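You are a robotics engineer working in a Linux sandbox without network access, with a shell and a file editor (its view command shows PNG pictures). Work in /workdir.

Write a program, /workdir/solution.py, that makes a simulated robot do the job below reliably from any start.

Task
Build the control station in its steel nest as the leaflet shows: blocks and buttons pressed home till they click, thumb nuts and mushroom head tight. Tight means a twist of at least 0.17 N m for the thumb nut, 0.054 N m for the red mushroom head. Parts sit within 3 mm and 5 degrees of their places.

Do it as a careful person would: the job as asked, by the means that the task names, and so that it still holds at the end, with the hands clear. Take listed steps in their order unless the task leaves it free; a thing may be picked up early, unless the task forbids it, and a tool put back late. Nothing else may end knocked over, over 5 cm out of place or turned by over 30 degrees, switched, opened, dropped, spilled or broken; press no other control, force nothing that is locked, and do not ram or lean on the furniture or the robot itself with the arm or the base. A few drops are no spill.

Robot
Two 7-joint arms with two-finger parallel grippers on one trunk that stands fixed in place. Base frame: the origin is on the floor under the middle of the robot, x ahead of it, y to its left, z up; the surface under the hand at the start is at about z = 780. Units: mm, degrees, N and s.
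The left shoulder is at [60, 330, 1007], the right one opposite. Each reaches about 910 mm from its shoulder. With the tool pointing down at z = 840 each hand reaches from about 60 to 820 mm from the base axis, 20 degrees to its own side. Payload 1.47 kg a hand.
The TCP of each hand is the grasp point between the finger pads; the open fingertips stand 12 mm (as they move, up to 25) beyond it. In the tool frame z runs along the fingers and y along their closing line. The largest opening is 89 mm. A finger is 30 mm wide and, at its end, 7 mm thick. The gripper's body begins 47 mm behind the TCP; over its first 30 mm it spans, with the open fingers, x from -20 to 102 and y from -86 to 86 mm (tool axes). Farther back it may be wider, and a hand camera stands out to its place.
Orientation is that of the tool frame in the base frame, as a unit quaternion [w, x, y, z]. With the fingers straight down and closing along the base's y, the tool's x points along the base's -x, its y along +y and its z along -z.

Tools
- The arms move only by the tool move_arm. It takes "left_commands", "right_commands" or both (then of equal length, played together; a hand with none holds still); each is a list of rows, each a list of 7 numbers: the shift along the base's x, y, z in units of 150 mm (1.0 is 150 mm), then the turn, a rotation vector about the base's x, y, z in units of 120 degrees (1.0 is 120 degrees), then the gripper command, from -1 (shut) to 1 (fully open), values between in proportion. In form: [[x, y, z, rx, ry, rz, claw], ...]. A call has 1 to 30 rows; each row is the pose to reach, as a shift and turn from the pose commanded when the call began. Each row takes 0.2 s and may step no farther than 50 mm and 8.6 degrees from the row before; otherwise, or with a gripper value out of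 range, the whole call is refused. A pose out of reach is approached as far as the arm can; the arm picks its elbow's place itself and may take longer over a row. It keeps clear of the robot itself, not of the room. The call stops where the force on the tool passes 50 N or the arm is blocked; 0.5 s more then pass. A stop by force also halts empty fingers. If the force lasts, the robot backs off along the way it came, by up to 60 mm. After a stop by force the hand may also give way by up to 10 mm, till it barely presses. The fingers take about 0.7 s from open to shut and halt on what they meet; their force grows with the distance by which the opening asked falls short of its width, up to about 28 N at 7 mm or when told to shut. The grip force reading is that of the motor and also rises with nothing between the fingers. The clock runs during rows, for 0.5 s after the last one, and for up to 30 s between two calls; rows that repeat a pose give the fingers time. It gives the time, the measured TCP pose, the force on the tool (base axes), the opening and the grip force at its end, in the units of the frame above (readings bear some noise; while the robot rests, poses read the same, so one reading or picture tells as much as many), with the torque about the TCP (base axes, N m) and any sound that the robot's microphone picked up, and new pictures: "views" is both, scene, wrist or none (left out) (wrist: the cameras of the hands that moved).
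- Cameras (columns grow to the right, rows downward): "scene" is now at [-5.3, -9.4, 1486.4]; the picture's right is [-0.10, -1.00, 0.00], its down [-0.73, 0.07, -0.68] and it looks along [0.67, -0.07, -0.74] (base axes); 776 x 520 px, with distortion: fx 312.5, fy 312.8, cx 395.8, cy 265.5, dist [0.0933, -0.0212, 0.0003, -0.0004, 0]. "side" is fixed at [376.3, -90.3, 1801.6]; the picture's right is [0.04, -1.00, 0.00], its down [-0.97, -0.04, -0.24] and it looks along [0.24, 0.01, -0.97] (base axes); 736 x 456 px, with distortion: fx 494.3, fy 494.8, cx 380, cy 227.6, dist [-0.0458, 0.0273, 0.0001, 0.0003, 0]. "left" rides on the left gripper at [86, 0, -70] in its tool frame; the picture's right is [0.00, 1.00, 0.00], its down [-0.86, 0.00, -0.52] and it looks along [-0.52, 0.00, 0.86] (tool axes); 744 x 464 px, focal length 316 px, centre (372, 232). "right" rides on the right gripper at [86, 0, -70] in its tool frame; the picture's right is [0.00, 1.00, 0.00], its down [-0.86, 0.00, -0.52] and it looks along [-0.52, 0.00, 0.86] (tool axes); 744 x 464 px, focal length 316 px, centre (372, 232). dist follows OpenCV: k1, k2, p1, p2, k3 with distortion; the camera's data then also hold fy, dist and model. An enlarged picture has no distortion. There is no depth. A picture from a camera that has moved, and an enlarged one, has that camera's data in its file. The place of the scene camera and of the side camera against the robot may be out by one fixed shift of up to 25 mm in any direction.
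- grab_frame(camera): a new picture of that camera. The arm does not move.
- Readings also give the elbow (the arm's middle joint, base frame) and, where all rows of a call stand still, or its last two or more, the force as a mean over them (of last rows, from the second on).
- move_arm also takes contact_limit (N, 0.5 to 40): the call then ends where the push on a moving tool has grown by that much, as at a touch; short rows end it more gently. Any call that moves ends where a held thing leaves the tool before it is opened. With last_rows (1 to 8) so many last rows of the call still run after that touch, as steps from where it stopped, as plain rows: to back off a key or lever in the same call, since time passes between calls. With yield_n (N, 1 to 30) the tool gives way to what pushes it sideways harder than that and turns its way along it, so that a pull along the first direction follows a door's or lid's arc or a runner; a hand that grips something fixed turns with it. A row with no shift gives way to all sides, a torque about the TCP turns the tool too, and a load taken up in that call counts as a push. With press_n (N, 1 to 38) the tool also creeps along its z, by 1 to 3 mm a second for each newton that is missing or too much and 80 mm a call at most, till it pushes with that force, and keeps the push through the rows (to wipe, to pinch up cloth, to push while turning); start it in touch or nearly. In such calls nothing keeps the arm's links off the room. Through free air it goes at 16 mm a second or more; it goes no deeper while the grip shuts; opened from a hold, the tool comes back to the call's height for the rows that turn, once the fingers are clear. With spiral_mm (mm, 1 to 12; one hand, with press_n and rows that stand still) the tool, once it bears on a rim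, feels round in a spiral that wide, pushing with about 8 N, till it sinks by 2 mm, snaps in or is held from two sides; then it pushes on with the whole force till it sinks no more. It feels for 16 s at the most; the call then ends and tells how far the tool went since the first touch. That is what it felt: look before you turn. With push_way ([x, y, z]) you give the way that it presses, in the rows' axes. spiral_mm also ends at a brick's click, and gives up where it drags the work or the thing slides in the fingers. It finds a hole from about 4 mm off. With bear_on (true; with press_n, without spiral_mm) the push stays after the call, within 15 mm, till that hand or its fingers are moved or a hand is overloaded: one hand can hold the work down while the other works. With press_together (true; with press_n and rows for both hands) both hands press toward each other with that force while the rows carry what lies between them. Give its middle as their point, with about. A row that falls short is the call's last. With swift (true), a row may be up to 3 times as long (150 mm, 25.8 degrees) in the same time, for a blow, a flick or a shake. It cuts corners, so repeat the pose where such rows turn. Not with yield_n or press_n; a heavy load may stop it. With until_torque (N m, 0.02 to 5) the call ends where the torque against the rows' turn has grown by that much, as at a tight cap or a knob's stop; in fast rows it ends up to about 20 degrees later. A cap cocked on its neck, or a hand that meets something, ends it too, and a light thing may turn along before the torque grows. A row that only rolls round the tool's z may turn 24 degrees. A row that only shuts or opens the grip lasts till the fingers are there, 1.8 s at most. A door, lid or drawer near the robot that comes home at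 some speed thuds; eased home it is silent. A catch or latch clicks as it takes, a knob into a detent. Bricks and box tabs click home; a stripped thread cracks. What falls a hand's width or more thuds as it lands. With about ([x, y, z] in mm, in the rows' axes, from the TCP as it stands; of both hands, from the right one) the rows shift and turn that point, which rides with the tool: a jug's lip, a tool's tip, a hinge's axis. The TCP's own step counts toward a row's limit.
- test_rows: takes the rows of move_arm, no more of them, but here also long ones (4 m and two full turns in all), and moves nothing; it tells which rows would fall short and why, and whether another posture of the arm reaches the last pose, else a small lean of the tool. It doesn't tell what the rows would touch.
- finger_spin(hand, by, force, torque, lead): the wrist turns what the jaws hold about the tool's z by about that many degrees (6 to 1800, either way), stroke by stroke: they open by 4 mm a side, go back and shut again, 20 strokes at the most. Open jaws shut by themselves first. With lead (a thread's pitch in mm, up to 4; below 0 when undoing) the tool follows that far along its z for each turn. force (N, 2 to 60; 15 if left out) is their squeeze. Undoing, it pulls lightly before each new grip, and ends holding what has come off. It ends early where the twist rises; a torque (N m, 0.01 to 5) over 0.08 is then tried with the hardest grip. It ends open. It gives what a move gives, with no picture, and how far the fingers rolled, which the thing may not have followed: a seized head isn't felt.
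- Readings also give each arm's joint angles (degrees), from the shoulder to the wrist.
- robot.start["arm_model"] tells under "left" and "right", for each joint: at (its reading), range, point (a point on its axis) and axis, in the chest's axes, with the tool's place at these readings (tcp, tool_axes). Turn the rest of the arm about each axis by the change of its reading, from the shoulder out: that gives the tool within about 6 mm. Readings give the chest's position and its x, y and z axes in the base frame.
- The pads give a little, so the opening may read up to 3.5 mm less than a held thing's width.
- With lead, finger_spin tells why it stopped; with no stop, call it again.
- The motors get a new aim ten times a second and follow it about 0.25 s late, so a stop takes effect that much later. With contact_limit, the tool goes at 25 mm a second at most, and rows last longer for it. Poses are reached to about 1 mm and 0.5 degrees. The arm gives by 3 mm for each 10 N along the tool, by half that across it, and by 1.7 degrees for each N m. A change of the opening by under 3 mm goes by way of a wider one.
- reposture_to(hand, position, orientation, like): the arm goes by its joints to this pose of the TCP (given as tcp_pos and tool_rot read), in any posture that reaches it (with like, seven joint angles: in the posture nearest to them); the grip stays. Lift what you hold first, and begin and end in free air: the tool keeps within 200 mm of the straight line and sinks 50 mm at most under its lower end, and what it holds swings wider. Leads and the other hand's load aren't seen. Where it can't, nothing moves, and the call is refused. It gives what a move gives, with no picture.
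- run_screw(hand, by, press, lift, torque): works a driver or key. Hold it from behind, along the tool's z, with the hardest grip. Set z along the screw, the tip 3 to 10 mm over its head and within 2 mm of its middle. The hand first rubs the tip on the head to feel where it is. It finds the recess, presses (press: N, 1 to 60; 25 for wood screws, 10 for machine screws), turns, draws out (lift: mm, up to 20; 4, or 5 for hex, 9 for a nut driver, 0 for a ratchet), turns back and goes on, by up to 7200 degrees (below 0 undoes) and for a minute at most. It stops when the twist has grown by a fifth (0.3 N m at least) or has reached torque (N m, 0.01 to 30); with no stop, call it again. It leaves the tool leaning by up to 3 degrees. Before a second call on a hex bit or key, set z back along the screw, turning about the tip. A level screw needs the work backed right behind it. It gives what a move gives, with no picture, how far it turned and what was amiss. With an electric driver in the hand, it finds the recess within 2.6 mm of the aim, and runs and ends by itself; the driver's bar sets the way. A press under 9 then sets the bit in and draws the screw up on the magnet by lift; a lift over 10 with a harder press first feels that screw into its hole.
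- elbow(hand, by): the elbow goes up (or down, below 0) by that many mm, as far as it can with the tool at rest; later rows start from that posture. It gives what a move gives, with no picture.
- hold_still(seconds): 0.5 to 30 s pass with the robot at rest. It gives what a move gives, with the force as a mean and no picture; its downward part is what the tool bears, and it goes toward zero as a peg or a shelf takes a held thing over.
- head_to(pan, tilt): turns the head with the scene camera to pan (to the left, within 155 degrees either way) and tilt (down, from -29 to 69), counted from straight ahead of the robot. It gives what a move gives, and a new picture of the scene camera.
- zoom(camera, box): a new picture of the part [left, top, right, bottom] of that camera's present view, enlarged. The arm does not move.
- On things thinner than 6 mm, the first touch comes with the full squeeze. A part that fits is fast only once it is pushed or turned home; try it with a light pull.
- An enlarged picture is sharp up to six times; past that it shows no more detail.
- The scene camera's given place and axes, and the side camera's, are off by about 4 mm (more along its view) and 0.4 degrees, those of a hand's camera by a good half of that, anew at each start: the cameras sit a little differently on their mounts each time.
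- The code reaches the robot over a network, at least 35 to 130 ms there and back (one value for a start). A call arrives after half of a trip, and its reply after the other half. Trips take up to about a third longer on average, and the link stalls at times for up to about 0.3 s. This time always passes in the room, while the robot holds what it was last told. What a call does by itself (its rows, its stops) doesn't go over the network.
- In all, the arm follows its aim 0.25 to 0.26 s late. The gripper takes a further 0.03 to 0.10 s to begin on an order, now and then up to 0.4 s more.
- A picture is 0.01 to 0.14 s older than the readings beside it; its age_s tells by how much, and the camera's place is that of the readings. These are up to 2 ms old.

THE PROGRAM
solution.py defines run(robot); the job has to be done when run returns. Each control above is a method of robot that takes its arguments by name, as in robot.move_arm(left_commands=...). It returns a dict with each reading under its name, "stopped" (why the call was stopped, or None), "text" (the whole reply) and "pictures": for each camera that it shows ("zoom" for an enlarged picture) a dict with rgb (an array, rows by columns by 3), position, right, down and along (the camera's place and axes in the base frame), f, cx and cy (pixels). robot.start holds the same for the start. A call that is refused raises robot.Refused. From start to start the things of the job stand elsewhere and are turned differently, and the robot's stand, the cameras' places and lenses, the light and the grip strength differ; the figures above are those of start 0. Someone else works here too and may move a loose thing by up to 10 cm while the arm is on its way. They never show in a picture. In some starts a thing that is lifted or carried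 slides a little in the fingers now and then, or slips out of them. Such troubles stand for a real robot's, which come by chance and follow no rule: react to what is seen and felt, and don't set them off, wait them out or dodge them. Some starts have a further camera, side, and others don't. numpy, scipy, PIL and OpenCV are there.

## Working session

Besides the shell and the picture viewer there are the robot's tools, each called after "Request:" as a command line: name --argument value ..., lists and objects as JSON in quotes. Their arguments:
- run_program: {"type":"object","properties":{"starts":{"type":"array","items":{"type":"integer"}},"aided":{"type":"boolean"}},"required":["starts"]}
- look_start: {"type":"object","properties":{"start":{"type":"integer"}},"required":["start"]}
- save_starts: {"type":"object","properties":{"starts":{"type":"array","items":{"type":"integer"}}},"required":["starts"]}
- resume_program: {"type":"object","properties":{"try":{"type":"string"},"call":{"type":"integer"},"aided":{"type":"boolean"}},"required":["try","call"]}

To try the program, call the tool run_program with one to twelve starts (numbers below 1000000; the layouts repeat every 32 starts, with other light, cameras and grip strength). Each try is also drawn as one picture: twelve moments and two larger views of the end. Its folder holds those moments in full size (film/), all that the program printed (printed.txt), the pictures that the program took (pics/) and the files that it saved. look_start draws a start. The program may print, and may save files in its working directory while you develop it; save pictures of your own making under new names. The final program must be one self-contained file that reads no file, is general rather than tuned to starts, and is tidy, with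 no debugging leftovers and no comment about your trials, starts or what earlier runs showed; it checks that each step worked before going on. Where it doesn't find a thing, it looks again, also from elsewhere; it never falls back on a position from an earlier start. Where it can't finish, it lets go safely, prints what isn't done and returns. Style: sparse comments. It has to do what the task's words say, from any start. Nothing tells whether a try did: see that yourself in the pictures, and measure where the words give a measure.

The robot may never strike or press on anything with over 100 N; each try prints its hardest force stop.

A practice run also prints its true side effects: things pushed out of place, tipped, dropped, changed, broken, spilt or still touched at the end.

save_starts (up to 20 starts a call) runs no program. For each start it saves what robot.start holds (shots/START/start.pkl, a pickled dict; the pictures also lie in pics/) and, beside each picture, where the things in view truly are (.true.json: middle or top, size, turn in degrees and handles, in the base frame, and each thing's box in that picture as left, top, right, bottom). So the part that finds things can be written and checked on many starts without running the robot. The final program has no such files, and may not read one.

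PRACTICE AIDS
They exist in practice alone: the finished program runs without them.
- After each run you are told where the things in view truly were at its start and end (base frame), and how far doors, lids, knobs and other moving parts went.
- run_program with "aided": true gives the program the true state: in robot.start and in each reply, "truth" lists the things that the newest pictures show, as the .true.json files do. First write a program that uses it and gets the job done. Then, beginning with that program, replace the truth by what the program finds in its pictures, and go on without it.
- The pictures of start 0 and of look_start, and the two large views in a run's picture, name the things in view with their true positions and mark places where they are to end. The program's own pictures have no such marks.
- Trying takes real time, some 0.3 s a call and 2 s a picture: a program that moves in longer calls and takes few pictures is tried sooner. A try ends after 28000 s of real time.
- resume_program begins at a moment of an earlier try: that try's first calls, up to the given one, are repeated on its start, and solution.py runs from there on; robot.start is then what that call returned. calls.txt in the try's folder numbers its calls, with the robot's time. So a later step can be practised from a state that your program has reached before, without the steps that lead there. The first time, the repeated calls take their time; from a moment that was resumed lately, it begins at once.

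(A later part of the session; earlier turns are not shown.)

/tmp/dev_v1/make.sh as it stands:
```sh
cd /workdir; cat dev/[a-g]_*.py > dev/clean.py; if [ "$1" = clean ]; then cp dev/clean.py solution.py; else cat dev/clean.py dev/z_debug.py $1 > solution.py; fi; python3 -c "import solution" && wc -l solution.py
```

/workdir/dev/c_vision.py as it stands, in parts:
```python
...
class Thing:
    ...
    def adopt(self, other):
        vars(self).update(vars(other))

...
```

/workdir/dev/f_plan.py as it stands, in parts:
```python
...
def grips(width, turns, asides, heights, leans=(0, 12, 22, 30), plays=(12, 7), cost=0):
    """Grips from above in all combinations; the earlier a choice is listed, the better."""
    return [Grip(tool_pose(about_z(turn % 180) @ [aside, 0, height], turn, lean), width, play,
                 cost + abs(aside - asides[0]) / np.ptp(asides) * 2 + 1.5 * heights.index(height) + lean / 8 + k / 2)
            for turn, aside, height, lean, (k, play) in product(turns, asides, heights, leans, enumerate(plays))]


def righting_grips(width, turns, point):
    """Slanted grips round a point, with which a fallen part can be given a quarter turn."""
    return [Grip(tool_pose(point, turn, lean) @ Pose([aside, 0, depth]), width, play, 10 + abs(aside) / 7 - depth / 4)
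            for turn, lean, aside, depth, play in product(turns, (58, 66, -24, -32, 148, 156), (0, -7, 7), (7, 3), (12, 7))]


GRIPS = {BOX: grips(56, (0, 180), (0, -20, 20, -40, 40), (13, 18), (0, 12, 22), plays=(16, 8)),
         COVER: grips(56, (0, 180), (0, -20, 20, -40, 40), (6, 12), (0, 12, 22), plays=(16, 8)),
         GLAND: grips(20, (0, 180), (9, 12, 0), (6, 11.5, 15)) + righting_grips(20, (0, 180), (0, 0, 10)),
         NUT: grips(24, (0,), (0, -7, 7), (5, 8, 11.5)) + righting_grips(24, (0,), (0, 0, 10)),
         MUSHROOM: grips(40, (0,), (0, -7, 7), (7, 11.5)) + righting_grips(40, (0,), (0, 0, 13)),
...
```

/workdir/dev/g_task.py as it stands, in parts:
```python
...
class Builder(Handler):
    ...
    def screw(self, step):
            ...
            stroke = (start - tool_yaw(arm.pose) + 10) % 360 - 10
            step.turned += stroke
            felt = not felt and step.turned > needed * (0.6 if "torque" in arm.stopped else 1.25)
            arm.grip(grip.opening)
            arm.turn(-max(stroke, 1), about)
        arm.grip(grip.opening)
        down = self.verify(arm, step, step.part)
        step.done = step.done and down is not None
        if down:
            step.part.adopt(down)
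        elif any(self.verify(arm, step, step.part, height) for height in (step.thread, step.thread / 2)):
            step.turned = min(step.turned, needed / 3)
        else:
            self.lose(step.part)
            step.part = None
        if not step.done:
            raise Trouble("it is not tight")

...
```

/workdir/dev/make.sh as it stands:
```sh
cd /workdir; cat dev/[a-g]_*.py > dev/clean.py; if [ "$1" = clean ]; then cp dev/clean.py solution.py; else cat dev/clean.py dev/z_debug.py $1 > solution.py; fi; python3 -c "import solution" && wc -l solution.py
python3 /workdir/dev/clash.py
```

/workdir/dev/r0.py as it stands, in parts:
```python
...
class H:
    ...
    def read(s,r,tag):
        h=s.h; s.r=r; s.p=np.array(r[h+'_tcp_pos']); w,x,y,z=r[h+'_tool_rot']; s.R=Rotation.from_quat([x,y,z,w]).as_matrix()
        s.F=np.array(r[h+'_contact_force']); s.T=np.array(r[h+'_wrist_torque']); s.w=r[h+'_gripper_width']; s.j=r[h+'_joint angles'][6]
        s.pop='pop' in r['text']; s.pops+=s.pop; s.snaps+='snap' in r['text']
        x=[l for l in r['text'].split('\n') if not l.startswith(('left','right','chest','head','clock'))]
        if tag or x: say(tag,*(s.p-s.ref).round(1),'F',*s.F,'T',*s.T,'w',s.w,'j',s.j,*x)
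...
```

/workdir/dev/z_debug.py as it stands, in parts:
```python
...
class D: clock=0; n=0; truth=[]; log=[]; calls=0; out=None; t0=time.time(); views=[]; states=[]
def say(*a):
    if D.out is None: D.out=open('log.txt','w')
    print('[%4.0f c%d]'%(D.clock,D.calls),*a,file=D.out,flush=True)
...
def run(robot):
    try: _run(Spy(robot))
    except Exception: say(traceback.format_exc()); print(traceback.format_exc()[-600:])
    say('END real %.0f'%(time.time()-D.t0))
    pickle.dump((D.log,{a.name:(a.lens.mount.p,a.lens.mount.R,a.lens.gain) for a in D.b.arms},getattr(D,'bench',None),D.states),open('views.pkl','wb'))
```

```bash
cd /workdir; python3 - <<'E'
p='dev/g_task.py'; s=open(p).read()
a='''        if down:
            step.part.adopt(down)
'''
assert a in s
s=s.replace(a,a+'''            step.turned = max(step.turned, 0.7 * needed)
''')
open(p,'w').write(s)
p='dev/z_debug.py'; s=open(p).read()
s=s.replace("say('END real %.0f'%(time.time()-D.t0))","import resource; say('END real %.0f'%(time.time()-D.t0),'cpu %.0f'%time.process_time(),'rss',resource.getrusage(0).ru_maxrss//1024)")
open(p,'w').write(s)
E
sh dev/make.sh; cat /tmp/p4.py; cat dev/top.py; for s in 10 12; do echo == $s; grep -E "PLAN|TROUBLE|thing|END" runs/016_start$s/log.txt | cut -c1-170 | tail -32; done
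```

```text
1899 solution.py
twice: ['run']
undefined: set()
import sys; sys.path.insert(0,'/workdir/dev')
from top import *
class R:
    start={'chest position':[0,0,1007],'text':'','stopped':None,**{h+k:v for h in('left','right') for k,v in {'_tool_rot':[0,0,1,0],'_tcp_pos':[400,0,1000],'_contact_force':[0,0,0],'_wrist_torque':[0,0,0],'_gripper_width':89,'_joint angles':[0]*7,'_elbow':[0,0,0]}.items()}}
if __name__=='__main__':
  b=Builder(R); a=b.arms[0]
  for (x,y,z),yaw,lean in STATIONS+FAR_STATIONS:
    p=tool_pose([x,y,780+z],yaw,lean); print(p.p,yaw,lean,np.round(a.posture(p)),a.strain(p))
  for run in ('013_start11','013_start1','013_start3','013_start14'):
    log,lenses,bench=load_run(run); B=Bench(); B.height=bench[3]; t0=time.time()
    views=[view_of(e,lenses) for e in log[2:30]]; B.search(views,WORK_AREA)
    T=[t for v in views for t in v.truth]
    print(run,time.time()-t0,[s.name for s in B.missing()],[(t.shape.name,round(t.score,2)) for t in B.things if t.score<0.65])
    print(' worst',max(min(np.linalg.norm(t.middle[:2]-u['centre'][:2]) for u in T if NAMES.get(u['name']) is t.shape) for t in B.things))
import sys; sys.path.insert(0,'/workdir/dev')
from show import *
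def bench_of(b):
    B=Bench(); B.clutter,B.bare,B.height=b[1],b[2],b[3]
    for n,p,R in b[0]: (B.fixed if SH[n] in FIXTURES else B.loose).append(Thing(SH[n],Pose(p,R)))
    return B
JET=cv2.applyColorMap(np.arange(256,dtype=np.uint8)[None],cv2.COLORMAP_JET)[0].tolist()
def top(B,extra=None):
    im=np.full((700,1400,3),60,np.uint8); f=lambda p:(int(720-p[1]),int(950-p[0]))
    for x,y,r in B.bare:
        if r>0: cv2.circle(im,f((x,y)),2,(90,90,90),-1)
    for t in B.things:
        for p in t.cloud[::3]: cv2.circle(im,f(p),0,(255,255,255),-1)
    for p in B.clutter[np.argsort(B.clutter[:,2])]:
        c=JET[int(np.clip((p[2]-780)/250*255,0,255))]; cv2.circle(im,f(p),2,c,-1)
    for x in range(300,951,100): cv2.putText(im,str(x),f((x,715)),0,.4,(0,255,255))
    for y in range(-600,701,100): cv2.putText(im,str(y),f((260,y)),0,.4,(0,255,255))
    return im
if __name__=='__main__':
    grid([top(bench_of(load_run(r)[2])) for r in sys.argv[1:]],1,1400)
== 10
[ 120 c87]   thing thumb nut 0.89 True [468.  94. 779.] 0 err xy [-0.3 -0.3] foot -0.5 yaw 0.0 tilt 0.0/0
[ 120 c87]   thing mushroom head 0.79 True [ 678. -237.  783.] 0 err xy [-0.1 -0.7] foot -0.5 yaw 0.0 tilt 0.0/0
[ 120 c87]   thing run button 0.83 True [ 611. -276.  783.] 0 err xy [-0.2  0.5] foot -0.5 yaw 0.0 tilt 0.0/0
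[ 120 c87]   thing gland 0.76 True [790. 264. 779.] -105 err xy [ 0.4 -0.2] foot -0.5 yaw 0.8 tilt 0.0/0
[ 120 c87]   thing green contact block 0.79 True [ 702. -129.  783.] 42 err xy [-0.3 -0.5] foot -0.5 yaw 0.5 tilt 0.0/0
[ 120 c87]   thing red contact block 0.79 True [780. -83. 780.] 36 err xy [ 0.4 -0.2] foot -0.5 yaw 0.2 tilt 0.0/0
[ 120 c87]   thing stop actuator 0.76 True [702.  62. 779.] 0 err xy [-0.1 -0.6] foot -0.5 yaw 0.0 tilt 0.0/0
[ 120 c87]   thing blue lamp block 0.68 True [ 581. -107.  783.] -84 err xy [-0.4  0.4] foot -0.5 yaw -0.2 tilt 0.0/0
[ 120 c87]   thing gland 0.70 True [692. 430. 783.] -99 err xy [-0.3 -0.5] foot -0.5 yaw -1.0 tilt 0.0/0
[ 120 c87]   thing thumb nut 0.72 True [ 652. -140.  783.] 0 err xy [-0.4 -0.6] foot -0.5 yaw 0.0 tilt 0.0/0
[ 120 c87]   thing pilot lens 0.54 True [ 606. -152.  783.] 0 err xy [-0.2  0.2] foot -0.5 yaw 0.0 tilt 0.0/0
[ 120 c87] PLAN box [544. 406. 783.] direct left cost 0.9 w 56 op 72 [ 0.  0. 13.] lean 0 real 730
[ 188 c108] PLAN green contact block [ 702. -129.  783.] direct left cost 6.0 w 20 op 32 [ 0.  0. 21.] lean 30 real 816
[ 221 c127] PLAN blue lamp block [ 581. -107.  783.] direct left cost 2.3 w 20 op 27 [ 0.  0. 16.] lean 0 real 866
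[ 251 c147] PLAN red contact block [780. -83. 780.] relay to [610.  60. 779.] right cost 4.0 w 32 op 44 [ 0.  0. 16.] lean 22 real 911
[ 285 c162] PLAN red contact block [610.  60. 780.] direct left cost 1.1 w 20 op 27 [ 0.  0. 16.] lean 0 real 946
[ 324 c186] PLAN gland [692. 430. 783.] direct left cost 5.0 w 20 op 27 [12.  0. 15.] lean 0 real 1009
[ 365 c211] TROUBLE no hand can get hold of it
[ 410 c220] TROUBLE no hand can get hold of it
[ 459 c230] TROUBLE no hand can get hold of it
[ 508 c240] TROUBLE no hand can get hold of it
[ 557 c250] TROUBLE no hand can get hold of it
[ 606 c260] TROUBLE no hand can get hold of it
[ 656 c270] TROUBLE no hand can get hold of it
[ 703 c280] TROUBLE no hand can get hold of it
[ 752 c290] TROUBLE no hand can get hold of it
[ 802 c300] TROUBLE no hand can get hold of it
[ 852 c311] TROUBLE no hand can get hold of it
[ 902 c321] TROUBLE no hand can get hold of it
[ 951 c331] TROUBLE no hand can get hold of it
[1001 c341] TROUBLE no hand can get hold of it
[1040 c344] END real 2261
== 12
[ 121 c87]   thing mushroom head 0.88 True [ 497. -196.  784.] 0 err xy [-0.4  0.4] foot -0.1 yaw 0.0 tilt 0.0/0
[ 121 c87]   thing thumb nut 0.89 True [428. 214. 780.] 0 err xy [-0.5  0.8] foot -0.0 yaw 0.0 tilt 0.0/0
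[ 121 c87]   thing green contact block 0.79 True [678.  89. 780.] 158 err xy [-0.4  0.7] foot -0.1 yaw 0.3 tilt 0.0/0
[ 121 c87]   thing stop actuator 0.75 True [608.  21. 780.] 0 err xy [-0.6  0.1] foot -0.0 yaw 0.0 tilt 0.0/0
[ 121 c87]   thing gland 0.76 True [674. 159. 780.] 153 err xy [-0.1 -0.1] foot -0.0 yaw 0.4 tilt 0.0/0
[ 121 c87]   thing thumb nut 0.81 True [735. -76. 780.] 0 err xy [-0.1  0. ] foot -0.0 yaw 0.0 tilt 0.0/0
[ 121 c87]   thing red contact block 0.75 True [ 493. -106.  784.] 64 err xy [-0.3  0.5] foot -0.0 yaw -0.2 tilt 0.0/0
[ 121 c87]   thing blue lamp block 0.68 True [ 583. -117.  784.] 91 err xy [-0.3  0.4] foot -0.0 yaw -0.2 tilt 0.0/0
[ 121 c87]   thing pilot lens 0.61 True [426. -77. 780.] 0 err xy [-2.1  0.7] foot 2.0 yaw 0.0 tilt 0.0/11
[ 121 c87]   thing gland 0.63 True [643. 403. 784.] -46 err xy [-0.4  0. ] foot -0.0 yaw 0.4 tilt 0.0/0
[ 121 c87]   thing run button 0.63 True [ 632. -232.  784.] 0 err xy [-0.5  0.4] foot -0.0 yaw 0.0 tilt 0.0/0
[ 121 c87] PLAN box [488. 402. 784.] direct left cost 1.0 w 56 op 72 [ 0.  0. 13.] lean 0 real 773
[ 192 c109] PLAN green contact block [678.  89. 780.] direct left cost 1.0 w 20 op 27 [ 0.  0. 16.] lean 0 real 848
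[ 224 c130] PLAN blue lamp block [ 583. -117.  784.] direct right cost 1.1 w 20 op 27 [ 0.  0. 16.] lean 0 real 897
[ 259 c152] PLAN red contact block [ 493. -106.  784.] direct left cost 1.1 w 20 op 27 [ 0.  0. 16.] lean 0 real 941
[ 294 c174] PLAN gland [674. 159. 780.] direct left cost 2.2 w 20 op 32 [12.  0.  6.] lean 0 real 988
[ 322 c193] PLAN gland [643. 403. 784.] direct left cost 4.1 w 20 op 32 [12.  0. 15.] lean 0 real 1028
[ 359 c216] TROUBLE no hand can get hold of it
[ 383 c225] TROUBLE no hand can get hold of it
[ 411 c235] TROUBLE no hand can get hold of it
[ 439 c245] TROUBLE no hand can get hold of it
[ 469 c256] TROUBLE no hand can get hold of it
[ 498 c266] TROUBLE no hand can get hold of it
[ 528 c277] TROUBLE no hand can get hold of it
[ 556 c287] TROUBLE no hand can get hold of it
[ 584 c297] TROUBLE no hand can get hold of it
[ 614 c308] TROUBLE no hand can get hold of it
[ 642 c318] TROUBLE no hand can get hold of it
[ 672 c329] TROUBLE no hand can get hold of it
[ 700 c339] TROUBLE no hand can get hold of it
[ 727 c349] TROUBLE no hand can get hold of it
[ 744 c352] END real 1633
```

```bash
cd /workdir; cat dev/show.py; python3 dev/top.py runs/016_start10 runs/016_start12
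```

```text
# usage: show.py RUN n1 n2 ... [-r] [-c cols] [-w width] : pictures with the marks drawn
import sys,pickle; sys.path.insert(0,'/workdir/dev')
from lib import *
SH={s.name:s for s in PARTS+FIXTURES}
def load_run(run):
    import glob
    d='/workdir/runs/'+run
    log,mounts,bench=pickle.load(open(d+'/views.pkl','rb'))[:3]
    lenses={}
    for k,(p,R,g) in mounts.items():
        l=Lens(); l.mount=Pose(p,R); l.gain=g; lenses[k]=l
    return log,lenses,bench
def view_of(e,lenses):
    rgb=cv2.imdecode(np.frombuffer(e['jpg'],np.uint8),1)[...,::-1].copy()
    p,R=e['given']
    pic=dict(right=R[:,0],down=R[:,1],along=R[:,2],position=p,rgb=rgb,f=e['f'],cx=e['centre'][0]+.5,cy=e['centre'][1]+.5)
    v=View(pic,lenses[e['hand']],e['w'],[np.zeros(3)]); v.n=e['n']; v.truth=e['truth']; v.marks=[(t,Thing(SH[n],Pose(p,R))) for t,n,p,R in e['marks']]
    return v
def drawn(v,things,raw=False):
    im=v.rgb[...,::-1].copy()
    if not raw:
        for i,t in enumerate(things):
            pts=v.outline(t,[o for o in things if o is not t])[0]
            if len(pts):
                for u in v.project(t.pose(pts)): cv2.circle(im,(int(round(u[0])),int(round(u[1]))),1,[(255,0,255),(255,255,0),(0,255,0)][i%3],-1)
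    cv2.putText(im,'#%d'%v.n,(5,25),0,0.9,(255,255,255),2)
    return im
def grid(ims,cols,w,out='/tmp/m.png'):
    ims=[cv2.resize(i,(w,int(w*i.shape[0]/i.shape[1])),interpolation=cv2.INTER_AREA) for i in ims]
    h=max(i.shape[0] for i in ims); rows=-(-len(ims)//cols); M=np.zeros((rows*h,cols*w,3),np.uint8)
    for k,i in enumerate(ims): M[k//cols*h:k//cols*h+i.shape[0],k%cols*w:k%cols*w+w]=i
    cv2.imwrite(out,M)
if __name__=='__main__':
    a=sys.argv[1:]; raw='-r' in a; a=[x for x in a if x!='-r']; cols,w=2,744
    if '-c' in a: i=a.index('-c'); cols=int(a[i+1]); del a[i:i+2]
    if '-w' in a: i=a.index('-w'); w=int(a[i+1]); del a[i:i+2]
    ims=[]
    for x in a:
        if '_' in x: log,lenses,bench=load_run(x); continue
        v=view_of(log[int(x)-1],lenses); ims.append(drawn(v,[t for _,t in v.marks],raw))
    grid(ims,cols,w)Traceback (most recent call last):
  File "/workdir/dev/top.py", line 20, in <module>
    grid([top(bench_of(load_run(r)[2])) for r in sys.argv[1:]],1,1400)
                       ~~~~~~~~^^^
  File "/workdir/dev/show.py", line 8, in load_run
    log,mounts,bench=pickle.load(open(d+'/views.pkl','rb'))[:3]
                                 ~~~~^^^^^^^^^^^^^^^^^^^^^
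FileNotFoundError: [Errno 2] No such file or directory: '/workdir/runs/runs/016_start10/views.pkl'
```

View /tmp/m.png

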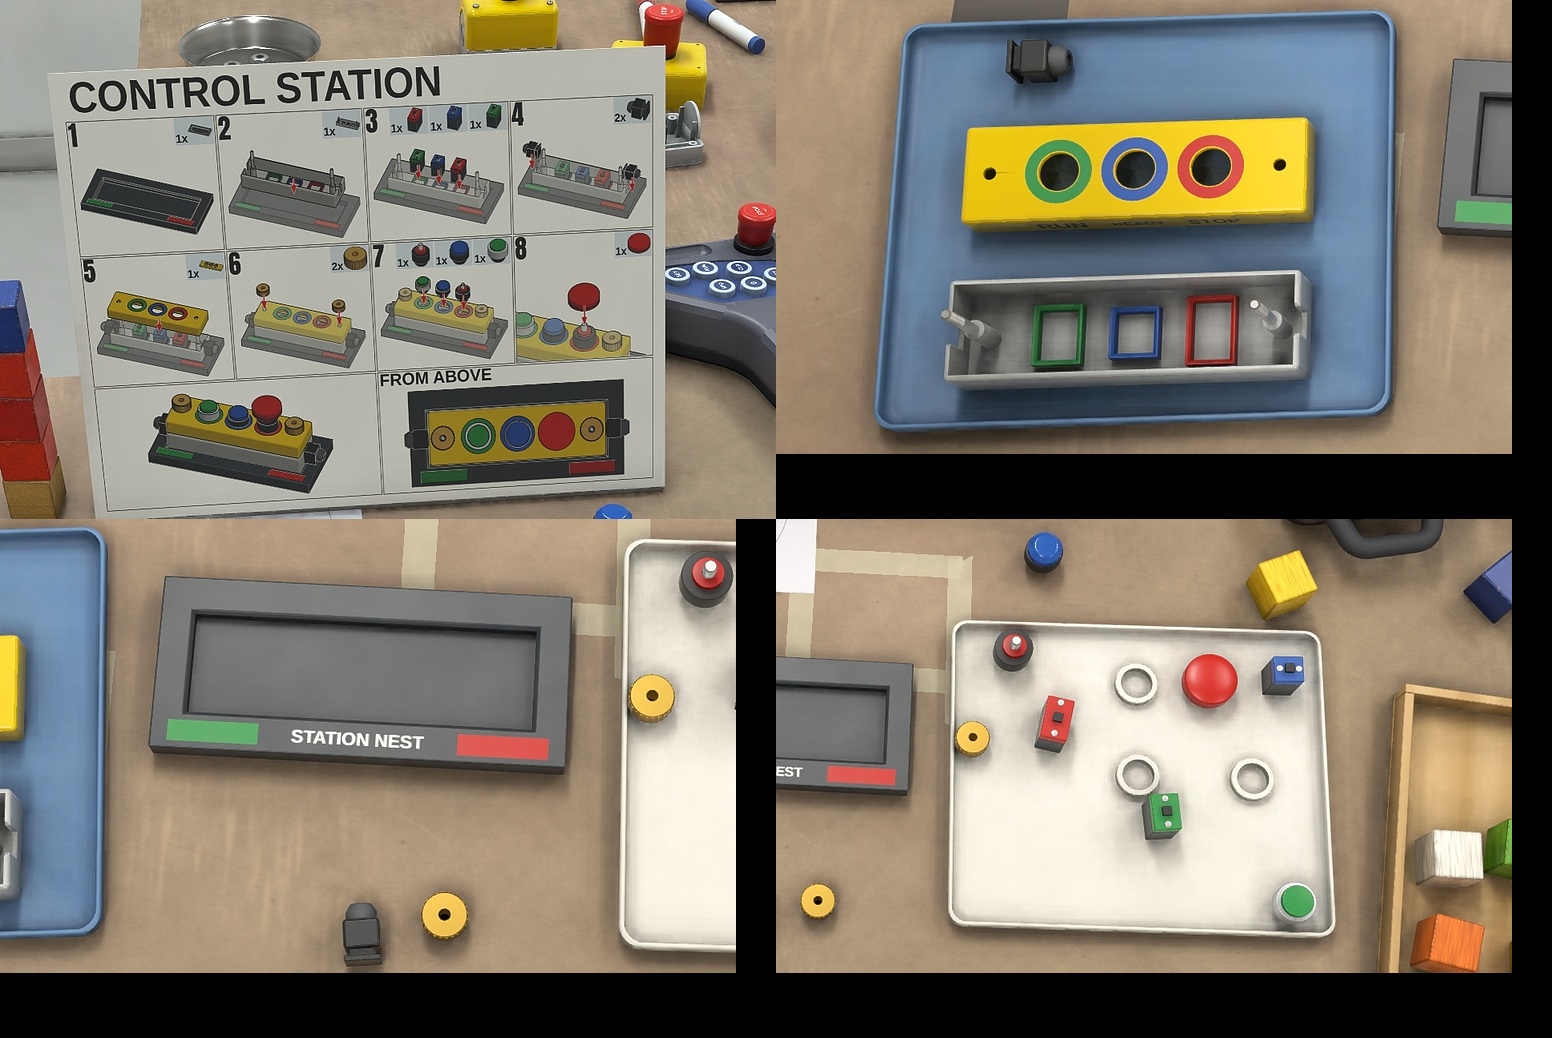

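```bash
cd /workdir; python3 dev/top.py 016_start10 016_start12
```

```text
(no output)
```

View /tmp/m.png

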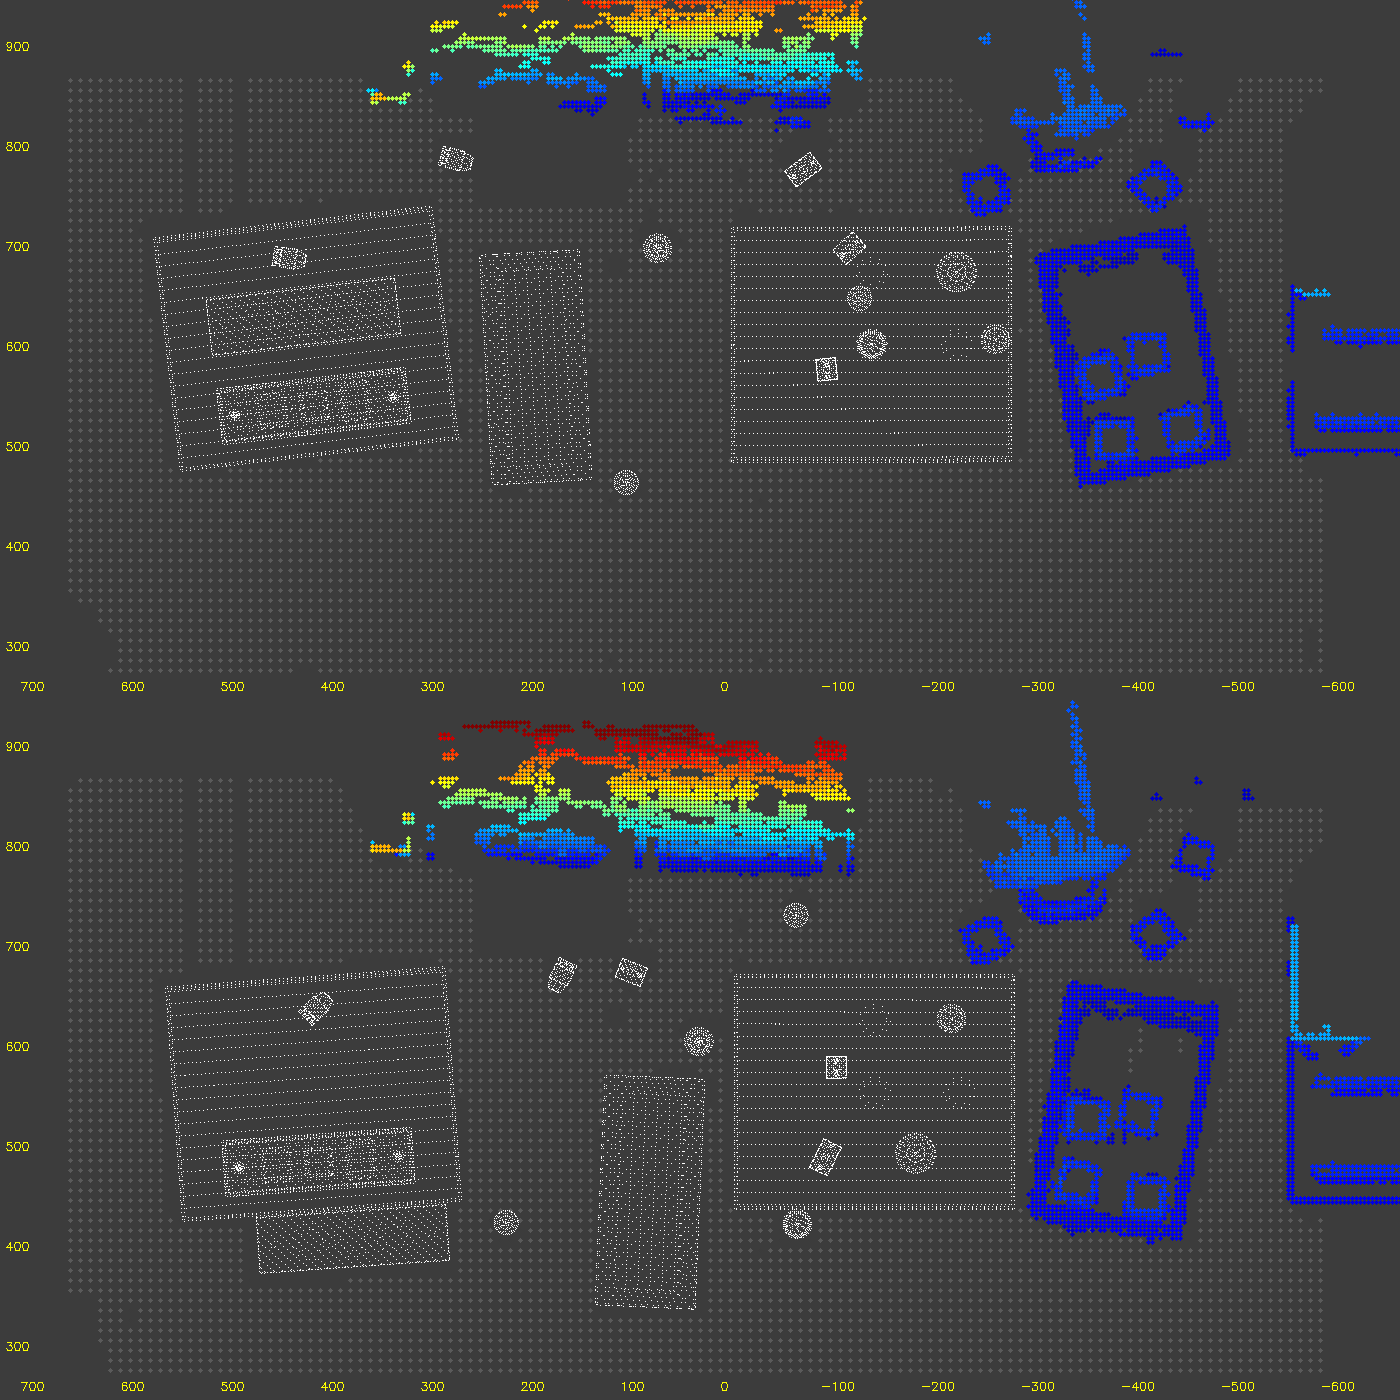

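```bash
cd /workdir; for s in 1 7 5; do echo == $s; grep -n -B9 -A8 -E "TROUBLE (the fingers missed|it does not go in|something is in)" runs/016_start$s/log.txt | grep -vE "went|moved|off seat|slide" | cut -c1-175 | head -64; done
```

```text
== 1
197-[ 388 c227]   press 6 [-1.1  1.3 16.3] -> [-1.3  1.4  1.2] F [3.7 0.2 0.7] w 20.0
198-[ 391 c230]   verify #71 gland sc 0.72 [566.6 133.1 798.9] err xy [ 0.6 -0.8] foot -0.1 yaw 0.0 tilt 0.1/3
200-[ 391 c230] PLAN cover [580. 314. 784.] direct left cost 0.4 w 56 op 72 [0. 0. 6.] lean 0 real 1075
202-[ 399 c233]   confirm #72 cover sc 0.86 [580.2 315.  783.6] err xy [ 0.2 -0. ] foot -0.5 yaw -0.0 tilt 0.0/0
203-[ 400 c234]   settle 1 [-0.3 -0.3 -0.2] [-0.1 -0.   0.4]
204-[ 402 c235]   feel False [-0.6  0.6 -0.7] F [0.  0.1 0. ]
205:[ 404 c236] TROUBLE the fingers missed it
210-[ 424 c247] search (False,) {} 3s views [73, 76] missing []
211-[ 424 c247]    found cover 0.82 [499. 347. 784.] err xy [ 0.6 -0.1] foot -0.5 yaw -0.3 tilt 0.0/0
212-[ 424 c247] PLAN cover [499. 347. 784.] direct left cost 0.5 w 56 op 72 [0. 0. 6.] lean 0 real 1112
== 7
184-[ 303 c191]   press 15 [0.1 1.  1.9] -> [0.4 0.3 0.3] F [-5.6  0.9 15.9] w 20.2
185-[ 307 c194]   verify #66 red contact block sc 0.80 [469.2 146.1 793.4] err xy [0.2 1. ] foot -0.6 yaw 0.2 tilt 0.1/0
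187-[ 307 c194] PLAN gland [710. 563. 784.] direct left cost 2.6 w 20 op 32 [12.  0.  6.] lean 0 real 1008
189-[ 312 c196]   confirm(free) #67 gland sc 0.66 [710.  562.4 783.8] err xy [-0.1  0.4] foot -0.3 yaw 0.5 tilt 0.5/0
190-[ 314 c198]   settle 2 [-0.2  0.2 -0.9] [ 0.1 -0.3 -0.1]
191-[ 317 c199]    > move_arm ["stopped in row 9 (left hand): the force on the tool changed by as much as was asked; the commanded pose now lies on the row's line, as far alon
192-[ 317 c199]   feel True [ 0.  -1.7  3.2] F [0.  0.2 0.9]
193:[ 317 c199] TROUBLE something is in the way of the fingers
196-[ 334 c206]   MOVE OFF left [-0.96 -2.24 -0.71] [ 629.66  508.84 1022.51] [ -29   25   16   76   -7   80 -114]
199-[ 336 c209] search (False,) {} 8s views [68, 71] missing ['housing tray']
200-[ 336 c209]    found gland 0.66 [710. 563. 784.] err xy [0.4 0.5] foot -1.0 yaw 2.0 tilt 2.0/0
201-[ 336 c209] search (True,) {} 3s views [68, 71] missing ['housing tray']
202-[ 336 c209] PLAN gland [710. 563. 784.] direct left cost 3.0 w 20 op 32 [12.  0.  6.] lean 0 real 1053
204-[ 354 c212]   confirm(free) #72 gland sc 0.69 [709.9 562.6 784. ] err xy [-0.1  0.3] foot -0.4 yaw 0.9 tilt 1.6/0
205-[ 357 c214]   settle 2 [-0.1 -0.2 -0.3] [-0.2 -0.  -0. ]
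206-[ 360 c215]    > move_arm ["stopped in row 9 (left hand): the force on the tool changed by as much as was asked; the commanded pose now lies on the row's line, as far alon
207-[ 360 c215]   feel True [0.4 1.2 3.3] F [0.6 0.5 1.5]
208:[ 360 c215] TROUBLE something is in the way of the fingers
209-[ 362 c216]   MOVE OFF left [-2.17 -0.52 -2.81] [ 580.27  513.22 1022.51] [  2  15 -25  90   6  76 116]
214-[ 373 c224] search (False,) {} 30s views [73, 76] missing ['housing tray']
215-[ 373 c224]    found gland 0.58 [711. 563. 783.] err xy [0.9 0.5] foot -1.6 yaw -2.2 tilt 1.9/0
216-[ 373 c224] search (True,) {} 6s views [73, 76] missing ['housing tray']
--
269-[ 476 c276]   press 6 [-0.2  0.3 14.5] -> [ 0.5 -0.3  0.4] F [-1.2  0.2  6.6] w 20.0
270-[ 479 c279]   verify #89 gland sc 0.81 [576.5 245.5 799.3] err xy [-0.5  0.5] foot 0.3 yaw 0.0 tilt 0.0/3
272-[ 479 c279] PLAN cover [631. 456. 783.] direct left cost 0.3 w 56 op 72 [0. 0. 6.] lean 0 real 1255
274-[ 482 c281]   confirm(free) #90 cover sc 0.84 [629.9 454.5 783.7] err xy [-0.2  0.4] foot -1.0 yaw -0.4 tilt 0.4/0
275-[ 484 c283]   settle 2 [ 0.1 -0.2  0. ] [ 0.  -0.1 -0. ]
276-[ 487 c284]   feel False [1.7 1.4 1.7] F [ 0.2 -0.1  0.7]
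277-[ 488 c285]   feel False [0.8 1.1 0.1] F [ 0.8 -0.5 -0.6]
278:[ 489 c286] TROUBLE the fingers missed it
283-[ 504 c296] search (False,) {} 5s views [91, 94] missing []
284-[ 504 c296]    found housing tray 0.89 [608. 455. 780.] err xy [0.4 0.2] foot -0.4 yaw 0.3 tilt 0.1/0
285-[ 504 c296]    found cover 0.80 [553. 484. 784.] err xy [-0.2  0.4] foot -1.1 yaw -0.3 tilt 0.4/0
286-[ 504 c296] PLAN cover [553. 484. 784.] direct left cost 0.7 w 56 op 72 [0. 0. 6.] lean 0 real 1289
== 5
128-[ 278 c156]   verify #54 green contact block sc 0.87 [649.1  12.5 793.4] err xy [0.1 0.4] foot -0.6 yaw 0.5 tilt 0.1/0
130-[ 278 c156] PLAN blue lamp block [ 566. -416.  784.] direct right cost 1.0 w 20 op 27 [ 0.  0. 16.] lean 0 real 909
131-[ 282 c157]   MOVE OFF left [ 1.4  1.5 -2. ] [ 330.  430. 1090.] [-14 -37  -4 129  -3  87  73]
134-[ 285 c159]   confirm #55 blue lamp block sc 0.84 [ 566.4 -415.8  784.1] err xy [0.4 0.2] foot 0.0 yaw -0.0 tilt 0.0/0
135-[ 286 c160]   settle 1 [-0.5  0.5 -1. ] [ 0.2 -0.1  0.1]
136-[ 289 c161]   feel False [ 0.1  0.7 -0.2] F [-0.2  0.4 -0.1]
137:[ 290 c162] TROUBLE the fingers missed it
142-[ 306 c172] search (False,) {} 3s views [56, 59] missing []
143-[ 306 c172]    found blue lamp block 0.72 [ 574. -358.  784.] err xy [0.6 0.2] foot 0.0 yaw -0.5 tilt 0.0/0
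144-[ 306 c172] PLAN blue lamp block [ 574. -358.  784.] direct right cost 1.6 w 20 op 27 [ 0.  6. 16.] lean 0 real 942
--
273-[ 517 c304]   MOVE OFF right [-0.77 -1.72 -2.24] [ 653.47 -144.98  859.54] [ 27  36 -12  86   8  59 101]
274-[ 517 c305]   load #79 gland sc 0.79 [ 652.7 -134.8  825.3] err xy [0.7 0.3] foot 0.2 yaw 0.3 tilt 0.0/0
275-[ 517 c305]   base #79 box sc 0.75 [650.6 -28.4 789.3] err xy [0.6 1.5] foot -0.8 yaw 0.4 tilt 0.1/0
277:[ 517 c305] TROUBLE it does not go in
278-[ 525 c307]   MOVE OFF right [-1.98 -1.15 -1.13] [ 429.98 -107.95  867.43] [ 22   1   9 134   0  45 -59]
280-[ 525 c308]   load #80 gland sc 0.88 [ 428.  -121.1  833.9] err xy [-0.   0.9] foot -0.1 yaw -0.1 tilt 0.0/0
281-[ 529 c309]    > move_arm ["stopped in row 12 (right hand): the force on the tool changed by as much as was asked; the commanded pose now lies on the row's line, as far al
282-[ 529 c309]   feel True [0.2 0.3 4.9] F [-0.3 -0.3  1.2]
283-[ 531 c311] PLAN gland [ 430. -120.  780.] direct right cost 1.0 w 20 op 32 [12.  0.  6.] lean 0 real 1272
285-[ 548 c314]   confirm #81 gland sc 0.89 [ 430.5 -120.1  780.1] err xy [ 0.5 -0.1] foot 0.1 yaw -0.2 tilt 0.0/0
```

```bash
cd /workdir; python3 - <<'E'
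p='dev/f_plan.py'; s=open(p).read()
def rep(a,b):
    global s
    assert a in s,a
    s=s.replace(a,b,1)
rep("(0, -20, 20, -40, 40), (13, 18), (0, 12, 22)","(0, -20, 20, -40, 40), (13, 18, 23.5), (0, 12, 22)")
rep("(0, -20, 20, -40, 40), (6, 12), (0, 12, 22)","(0, -20, 20, -40, 40), (6, 12, 15.5), (0, 12, 22)")
rep('''GLAND: grips(20, (0, 180), (9, 12, 0), (6, 11.5, 15)) + righting_grips(20, (0, 180), (0, 0, 10)),''',
'''GLAND: grips(20, (0, 180), (9, 12, 0), (6, 11.5, 15)) + righting_grips(20, (0, 180), (0, 0, 10))
         + grips(32, (90, 270), (0, -8, 8), (6, 11.5), cost=14),''')
open(p,'w').write(s)
E
sh dev/make.sh
```

```text
1900 solution.py
twice: ['run']
undefined: set()
```

Request:
run_program --starts '[8,10,11,12]' --aided true

```text
start 8: the program ran to its end; ended at 2717 s after 1552 calls; force stops 0; side effects: none; picture: runs/033_start8/film.png
truly, at the start (base frame, mm): steel nest middle [555.0, 143.0, 789.0], turned -16.0 degrees; station box middle [490.0, 465.0, 817.0], turned -90.0 degrees; cable gland middle [650.0, 525.0, 794.0], turned -90.0 degrees; cable gland middle [764.0, 428.0, 790.0], turned -2.0 degrees; station cover middle [580.0, 465.0, 795.0], turned -90.0 degrees; green contact block middle [426.0, 26.0, 797.0], turned 95.0 degrees; blue lamp block middle [606.0, -43.0, 801.0], turned -11.0 degrees; red contact block middle [742.0, 33.0, 797.0], turned 165.0 degrees; thumb nut middle [516.0, 277.0, 788.0], turned 108.0 degrees; thumb nut middle [741.0, -19.0, 788.0], turned -62.0 degrees; green run button middle [539.0, -222.0, 797.0], turned 104.0 degrees; blue pilot lens middle [558.0, -105.0, 798.0], turned 0.0 degrees; stop actuator middle [658.0, -84.0, 803.0], turned -37.0 degrees; red mushroom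 head middle [489.0, -30.0, 795.0], turned 11.0 degrees; button tray middle [558.0, -105.0, 787.0], turned -90.0 degrees; orange wooden block middle [452.0, -329.0, 802.0], turned -7.0 degrees
truly, at the end (base frame, mm): steel nest middle [555.0, 143.0, 789.0], turned -16.0 degrees; station box middle [556.0, 143.0, 823.0], turned -16.0 degrees; cable gland middle [657.0, 114.0, 810.0], turned -16.0 degrees; cable gland middle [456.0, 173.0, 810.0], turned 164.0 degrees; station cover middle [557.0, 144.0, 831.0], turned -16.0 degrees; green contact block middle [516.0, 155.0, 812.0], turned 163.0 degrees; blue lamp block middle [556.0, 143.0, 812.0], turned -17.0 degrees; red contact block middle [596.0, 131.0, 812.0], turned 163.0 degrees; thumb nut middle [479.0, 166.0, 850.0], turned 71.0 degrees; thumb nut middle [633.0, 121.0, 850.0], turned -74.0 degrees; green run button middle [516.0, 155.0, 845.0], turned 27.0 degrees; blue pilot lens middle [557.0, 144.0, 847.0], turned 29.0 degrees; stop actuator middle [598.0, 132.0, 852.0], turned 100.0 degrees; red mushroom head middle [598.0, 132.0, 875.0], turned -151.0 degrees; yellow wooden block middle [450.0, -399.0, 802.0], turned 4.0 degrees; orange wooden block middle [452.0, -329.0, 802.0], turned -7.0 degrees
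truly, parts that move: green test key slides from 0 (shut) to 2 (open) mm: -0 at the start, -0 to -0 on the way, -0 at the end; rear probe pin slides from 0 (shut) to 2 (open) mm: -0 at the start, -0 to -0 on the way, -0 at the end
mushroom head: it is not where it was
mushroom head: it is not tight
mushroom head: it is not tight
mushroom head: it is not tight
mushroom head: it is not tight
mushroom head: it is not tight
mushroom head: it is not tight
mushroom head: it is not tight
mushroom head: it is not tight
mushroom head: it is not tight
mushroom head: it is not tight
mushroom head: it is not tight
mushroom head: it is not tight
Not done: mushroom head

start 10: the program ran to its end; ended at 3042 s after 1694 calls; force stops 0; side effects: none; picture: runs/033_start10/film.png
truly, at the start (base frame, mm): steel nest middle [583.0, 184.0, 789.0], turned -177.0 degrees; station box middle [544.0, 407.0, 817.0], turned -83.0 degrees; cable gland middle [692.0, 431.0, 794.0], turned -98.0 degrees; cable gland middle [790.0, 264.0, 790.0], turned -106.0 degrees; station cover middle [634.0, 417.0, 795.0], turned -83.0 degrees; green contact block middle [702.0, -129.0, 801.0], turned -138.0 degrees; blue lamp block middle [581.0, -107.0, 801.0], turned -84.0 degrees; red contact block middle [780.0, -83.0, 797.0], turned 36.0 degrees; thumb nut middle [468.0, 94.0, 788.0], turned 151.0 degrees; thumb nut middle [652.0, -139.0, 792.0], turned -16.0 degrees; green run button middle [611.0, -276.0, 797.0], turned 118.0 degrees; blue pilot lens middle [606.0, -152.0, 798.0], turned 0.0 degrees; stop actuator middle [702.0, 63.0, 799.0], turned 122.0 degrees; red mushroom head middle [678.0, -236.0, 795.0], turned 0.0 degrees; yellow wooden block middle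 [523.0, -464.0, 802.0], turned 15.0 degrees; green test key middle [705.0, -695.0, 816.0], slid to -0.0 (shut 0.0, open 2.0)
truly, at the end (base frame, mm): steel nest middle [583.0, 184.0, 789.0], turned -177.0 degrees; station box middle [583.0, 184.0, 823.0], turned -177.0 degrees; cable gland middle [478.0, 178.0, 810.0], turned -177.0 degrees; cable gland middle [687.0, 189.0, 810.0], turned 3.0 degrees; station cover middle [583.0, 183.0, 831.0], turned -177.0 degrees; green contact block middle [625.0, 186.0, 812.0], turned -177.0 degrees; blue lamp block middle [583.0, 184.0, 812.0], turned -177.0 degrees; red contact block middle [541.0, 181.0, 812.0], turned 3.0 degrees; thumb nut middle [663.0, 188.0, 850.0], turned -180.0 degrees; thumb nut middle [503.0, 179.0, 850.0], turned 26.0 degrees; green run button middle [625.0, 185.0, 845.0], turned -104.0 degrees; blue pilot lens middle [583.0, 183.0, 847.0], turned 33.0 degrees; stop actuator middle [541.0, 180.0, 852.0], turned -84.0 degrees; red mushroom head middle [541.0, 180.0, 877.0], turned 143.0 degrees; orange wooden block middle [512.0, -394.0, 802.0], turned 4.0 degrees; yellow wooden block middle [523.0, -464.0, 802.0], turned 15.0 degrees
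truly, parts that move: green test key slides from 0 (shut) to 2 (open) mm: -0 at the start, -0 to -0 on the way, -0 at the end
mushroom head: it is not tight
mushroom head: it is not tight
mushroom head: it is not tight
mushroom head: it is not tight
mushroom head: it is not tight
mushroom head: it is not tight
mushroom head: it is not tight
mushroom head: it is not tight
mushroom head: it is not tight
mushroom head: it is not tight
mushroom head: it is not tight
mushroom head: it is not tight
mushroom head: it is not tight
Not done: mushroom head

start 11: the program ran to its end; ended at 2438 s after 1482 calls; force stops 0; side effects: none; picture: runs/033_start11/film.png
truly, at the start (base frame, mm): steel nest middle [434.0, 127.0, 789.0], turned 66.0 degrees; station box middle [490.0, 415.0, 817.0], turned -90.0 degrees; cable gland middle [653.0, 407.0, 794.0], turned 2.0 degrees; cable gland middle [743.0, 40.0, 790.0], turned 38.0 degrees; station cover middle [580.0, 415.0, 795.0], turned -90.0 degrees; green contact block middle [509.0, -109.0, 801.0], turned 161.0 degrees; blue lamp block middle [640.0, -90.0, 801.0], turned -68.0 degrees; red contact block middle [659.0, 96.0, 797.0], turned -144.0 degrees; thumb nut middle [601.0, 221.0, 788.0], turned 60.0 degrees; thumb nut middle [648.0, 152.0, 788.0], turned 124.0 degrees; green run button middle [558.0, -240.0, 797.0], turned 0.0 degrees; blue pilot lens middle [662.0, 36.0, 794.0], turned 76.0 degrees; stop actuator middle [585.0, 59.0, 799.0], turned 76.0 degrees; red mushroom head middle [465.0, -185.0, 795.0], turned 117.0 degrees; button tray middle [558.0, -155.0, 787.0], turned -90.0 degrees; orange wooden block middle [478.0, -375.0, 802.0], turned -8.0 degrees
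truly, at the end (base frame, mm): steel nest middle [434.0, 127.0, 789.0], turned 66.0 degrees; station box middle [434.0, 126.0, 823.0], turned 66.0 degrees; cable gland middle [477.0, 222.0, 810.0], turned 66.0 degrees; cable gland middle [393.0, 31.0, 810.0], turned -114.0 degrees; station cover middle [435.0, 126.0, 831.0], turned 66.0 degrees; green contact block middle [417.0, 88.0, 812.0], turned -113.0 degrees; blue lamp block middle [434.0, 126.0, 812.0], turned -114.0 degrees; red contact block middle [451.0, 165.0, 812.0], turned -114.0 degrees; thumb nut middle [467.0, 200.0, 850.0], turned 29.0 degrees; thumb nut middle [402.0, 53.0, 850.0], turned 82.0 degrees; green run button middle [418.0, 87.0, 845.0], turned 37.0 degrees; blue pilot lens middle [435.0, 126.0, 847.0], turned 22.0 degrees; stop actuator middle [451.0, 164.0, 852.0], turned -3.0 degrees; red mushroom head middle [451.0, 164.0, 879.0], turned 112.0 degrees; yellow wooden block middle [475.0, -444.0, 802.0], turned 3.0 degrees; orange wooden block middle [478.0, -375.0, 802.0], turned -8.0 degrees
gland: it does not go home
mushroom head: it is not tight
mushroom head: it is not tight
mushroom head: it is not tight
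mushroom head: it is not tight
mushroom head: it is not tight
mushroom head: it is not tight
mushroom head: it is not tight
mushroom head: it is not tight
mushroom head: it is not tight
mushroom head: it is not tight
mushroom head: it is not tight
mushroom head: it is not tight
mushroom head: it is not tight
Not done: mushroom head

start 12: the program ran to its end; ended at 2403 s after 1374 calls; force stops 0; side effects: none; picture: runs/033_start12/film.png
truly, at the start (base frame, mm): steel nest middle [458.0, 70.0, 789.0], turned -2.0 degrees; station box middle [488.0, 401.0, 817.0], turned -86.0 degrees; cable gland middle [643.0, 403.0, 794.0], turned -46.0 degrees; cable gland middle [674.0, 159.0, 790.0], turned 153.0 degrees; station cover middle [411.0, 367.0, 791.0], turned -86.0 degrees; green contact block middle [678.0, 88.0, 797.0], turned 158.0 degrees; blue lamp block middle [583.0, -117.0, 801.0], turned -89.0 degrees; red contact block middle [493.0, -106.0, 801.0], turned -116.0 degrees; thumb nut middle [428.0, 213.0, 788.0], turned 52.0 degrees; thumb nut middle [735.0, -76.0, 788.0], turned 81.0 degrees; green run button middle [632.0, -232.0, 797.0], turned -162.0 degrees; blue pilot lens middle [428.0, -78.0, 796.0], turned 22.0 degrees; stop actuator middle [609.0, 21.0, 799.0], turned -77.0 degrees; red mushroom head middle [497.0, -196.0, 795.0], turned -164.0 degrees; button tray middle [558.0, -155.0, 787.0], turned -90.0 degrees; orange wooden block middle [469.0, -358.0, 802.0], turned -16.0 degrees
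truly, at the end (base frame, mm): steel nest middle [458.0, 70.0, 789.0], turned -3.0 degrees; station box middle [458.0, 70.0, 823.0], turned -3.0 degrees; cable gland middle [354.0, 74.0, 810.0], turned 177.0 degrees; cable gland middle [563.0, 65.0, 810.0], turned -3.0 degrees; station cover middle [459.0, 70.0, 831.0], turned -3.0 degrees; green contact block middle [416.0, 71.0, 812.0], turned -3.0 degrees; blue lamp block middle [458.0, 70.0, 812.0], turned -3.0 degrees; red contact block middle [500.0, 68.0, 812.0], turned 178.0 degrees; thumb nut middle [379.0, 73.0, 850.0], turned 20.0 degrees; thumb nut middle [538.0, 66.0, 850.0], turned 89.0 degrees; green run button middle [417.0, 72.0, 845.0], turned -149.0 degrees; blue pilot lens middle [459.0, 70.0, 847.0], turned -78.0 degrees; stop actuator middle [501.0, 68.0, 852.0], turned -26.0 degrees; red mushroom head middle [501.0, 68.0, 877.0], turned -146.0 degrees; yellow wooden block middle [455.0, -427.0, 802.0], turned -5.0 degrees; orange wooden block middle [469.0, -358.0, 802.0], turned -16.0 degrees
pilot lens: it cannot be put in with this hold
pilot lens: it slipped out of the fingers
mushroom head: it is not tight
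mushroom head: it is not tight
mushroom head: it is not tight
mushroom head: it is not tight
mushroom head: it is not tight
mushroom head: it is not tight
mushroom head: it is not tight
mushroom head: it is not tight
mushroom head: it is not tight
mushroom head: it is not tight
mushroom head: it is not tight
mushroom head: it is not tight
mushroom head: it is not tight
Not done: mushroom head
```

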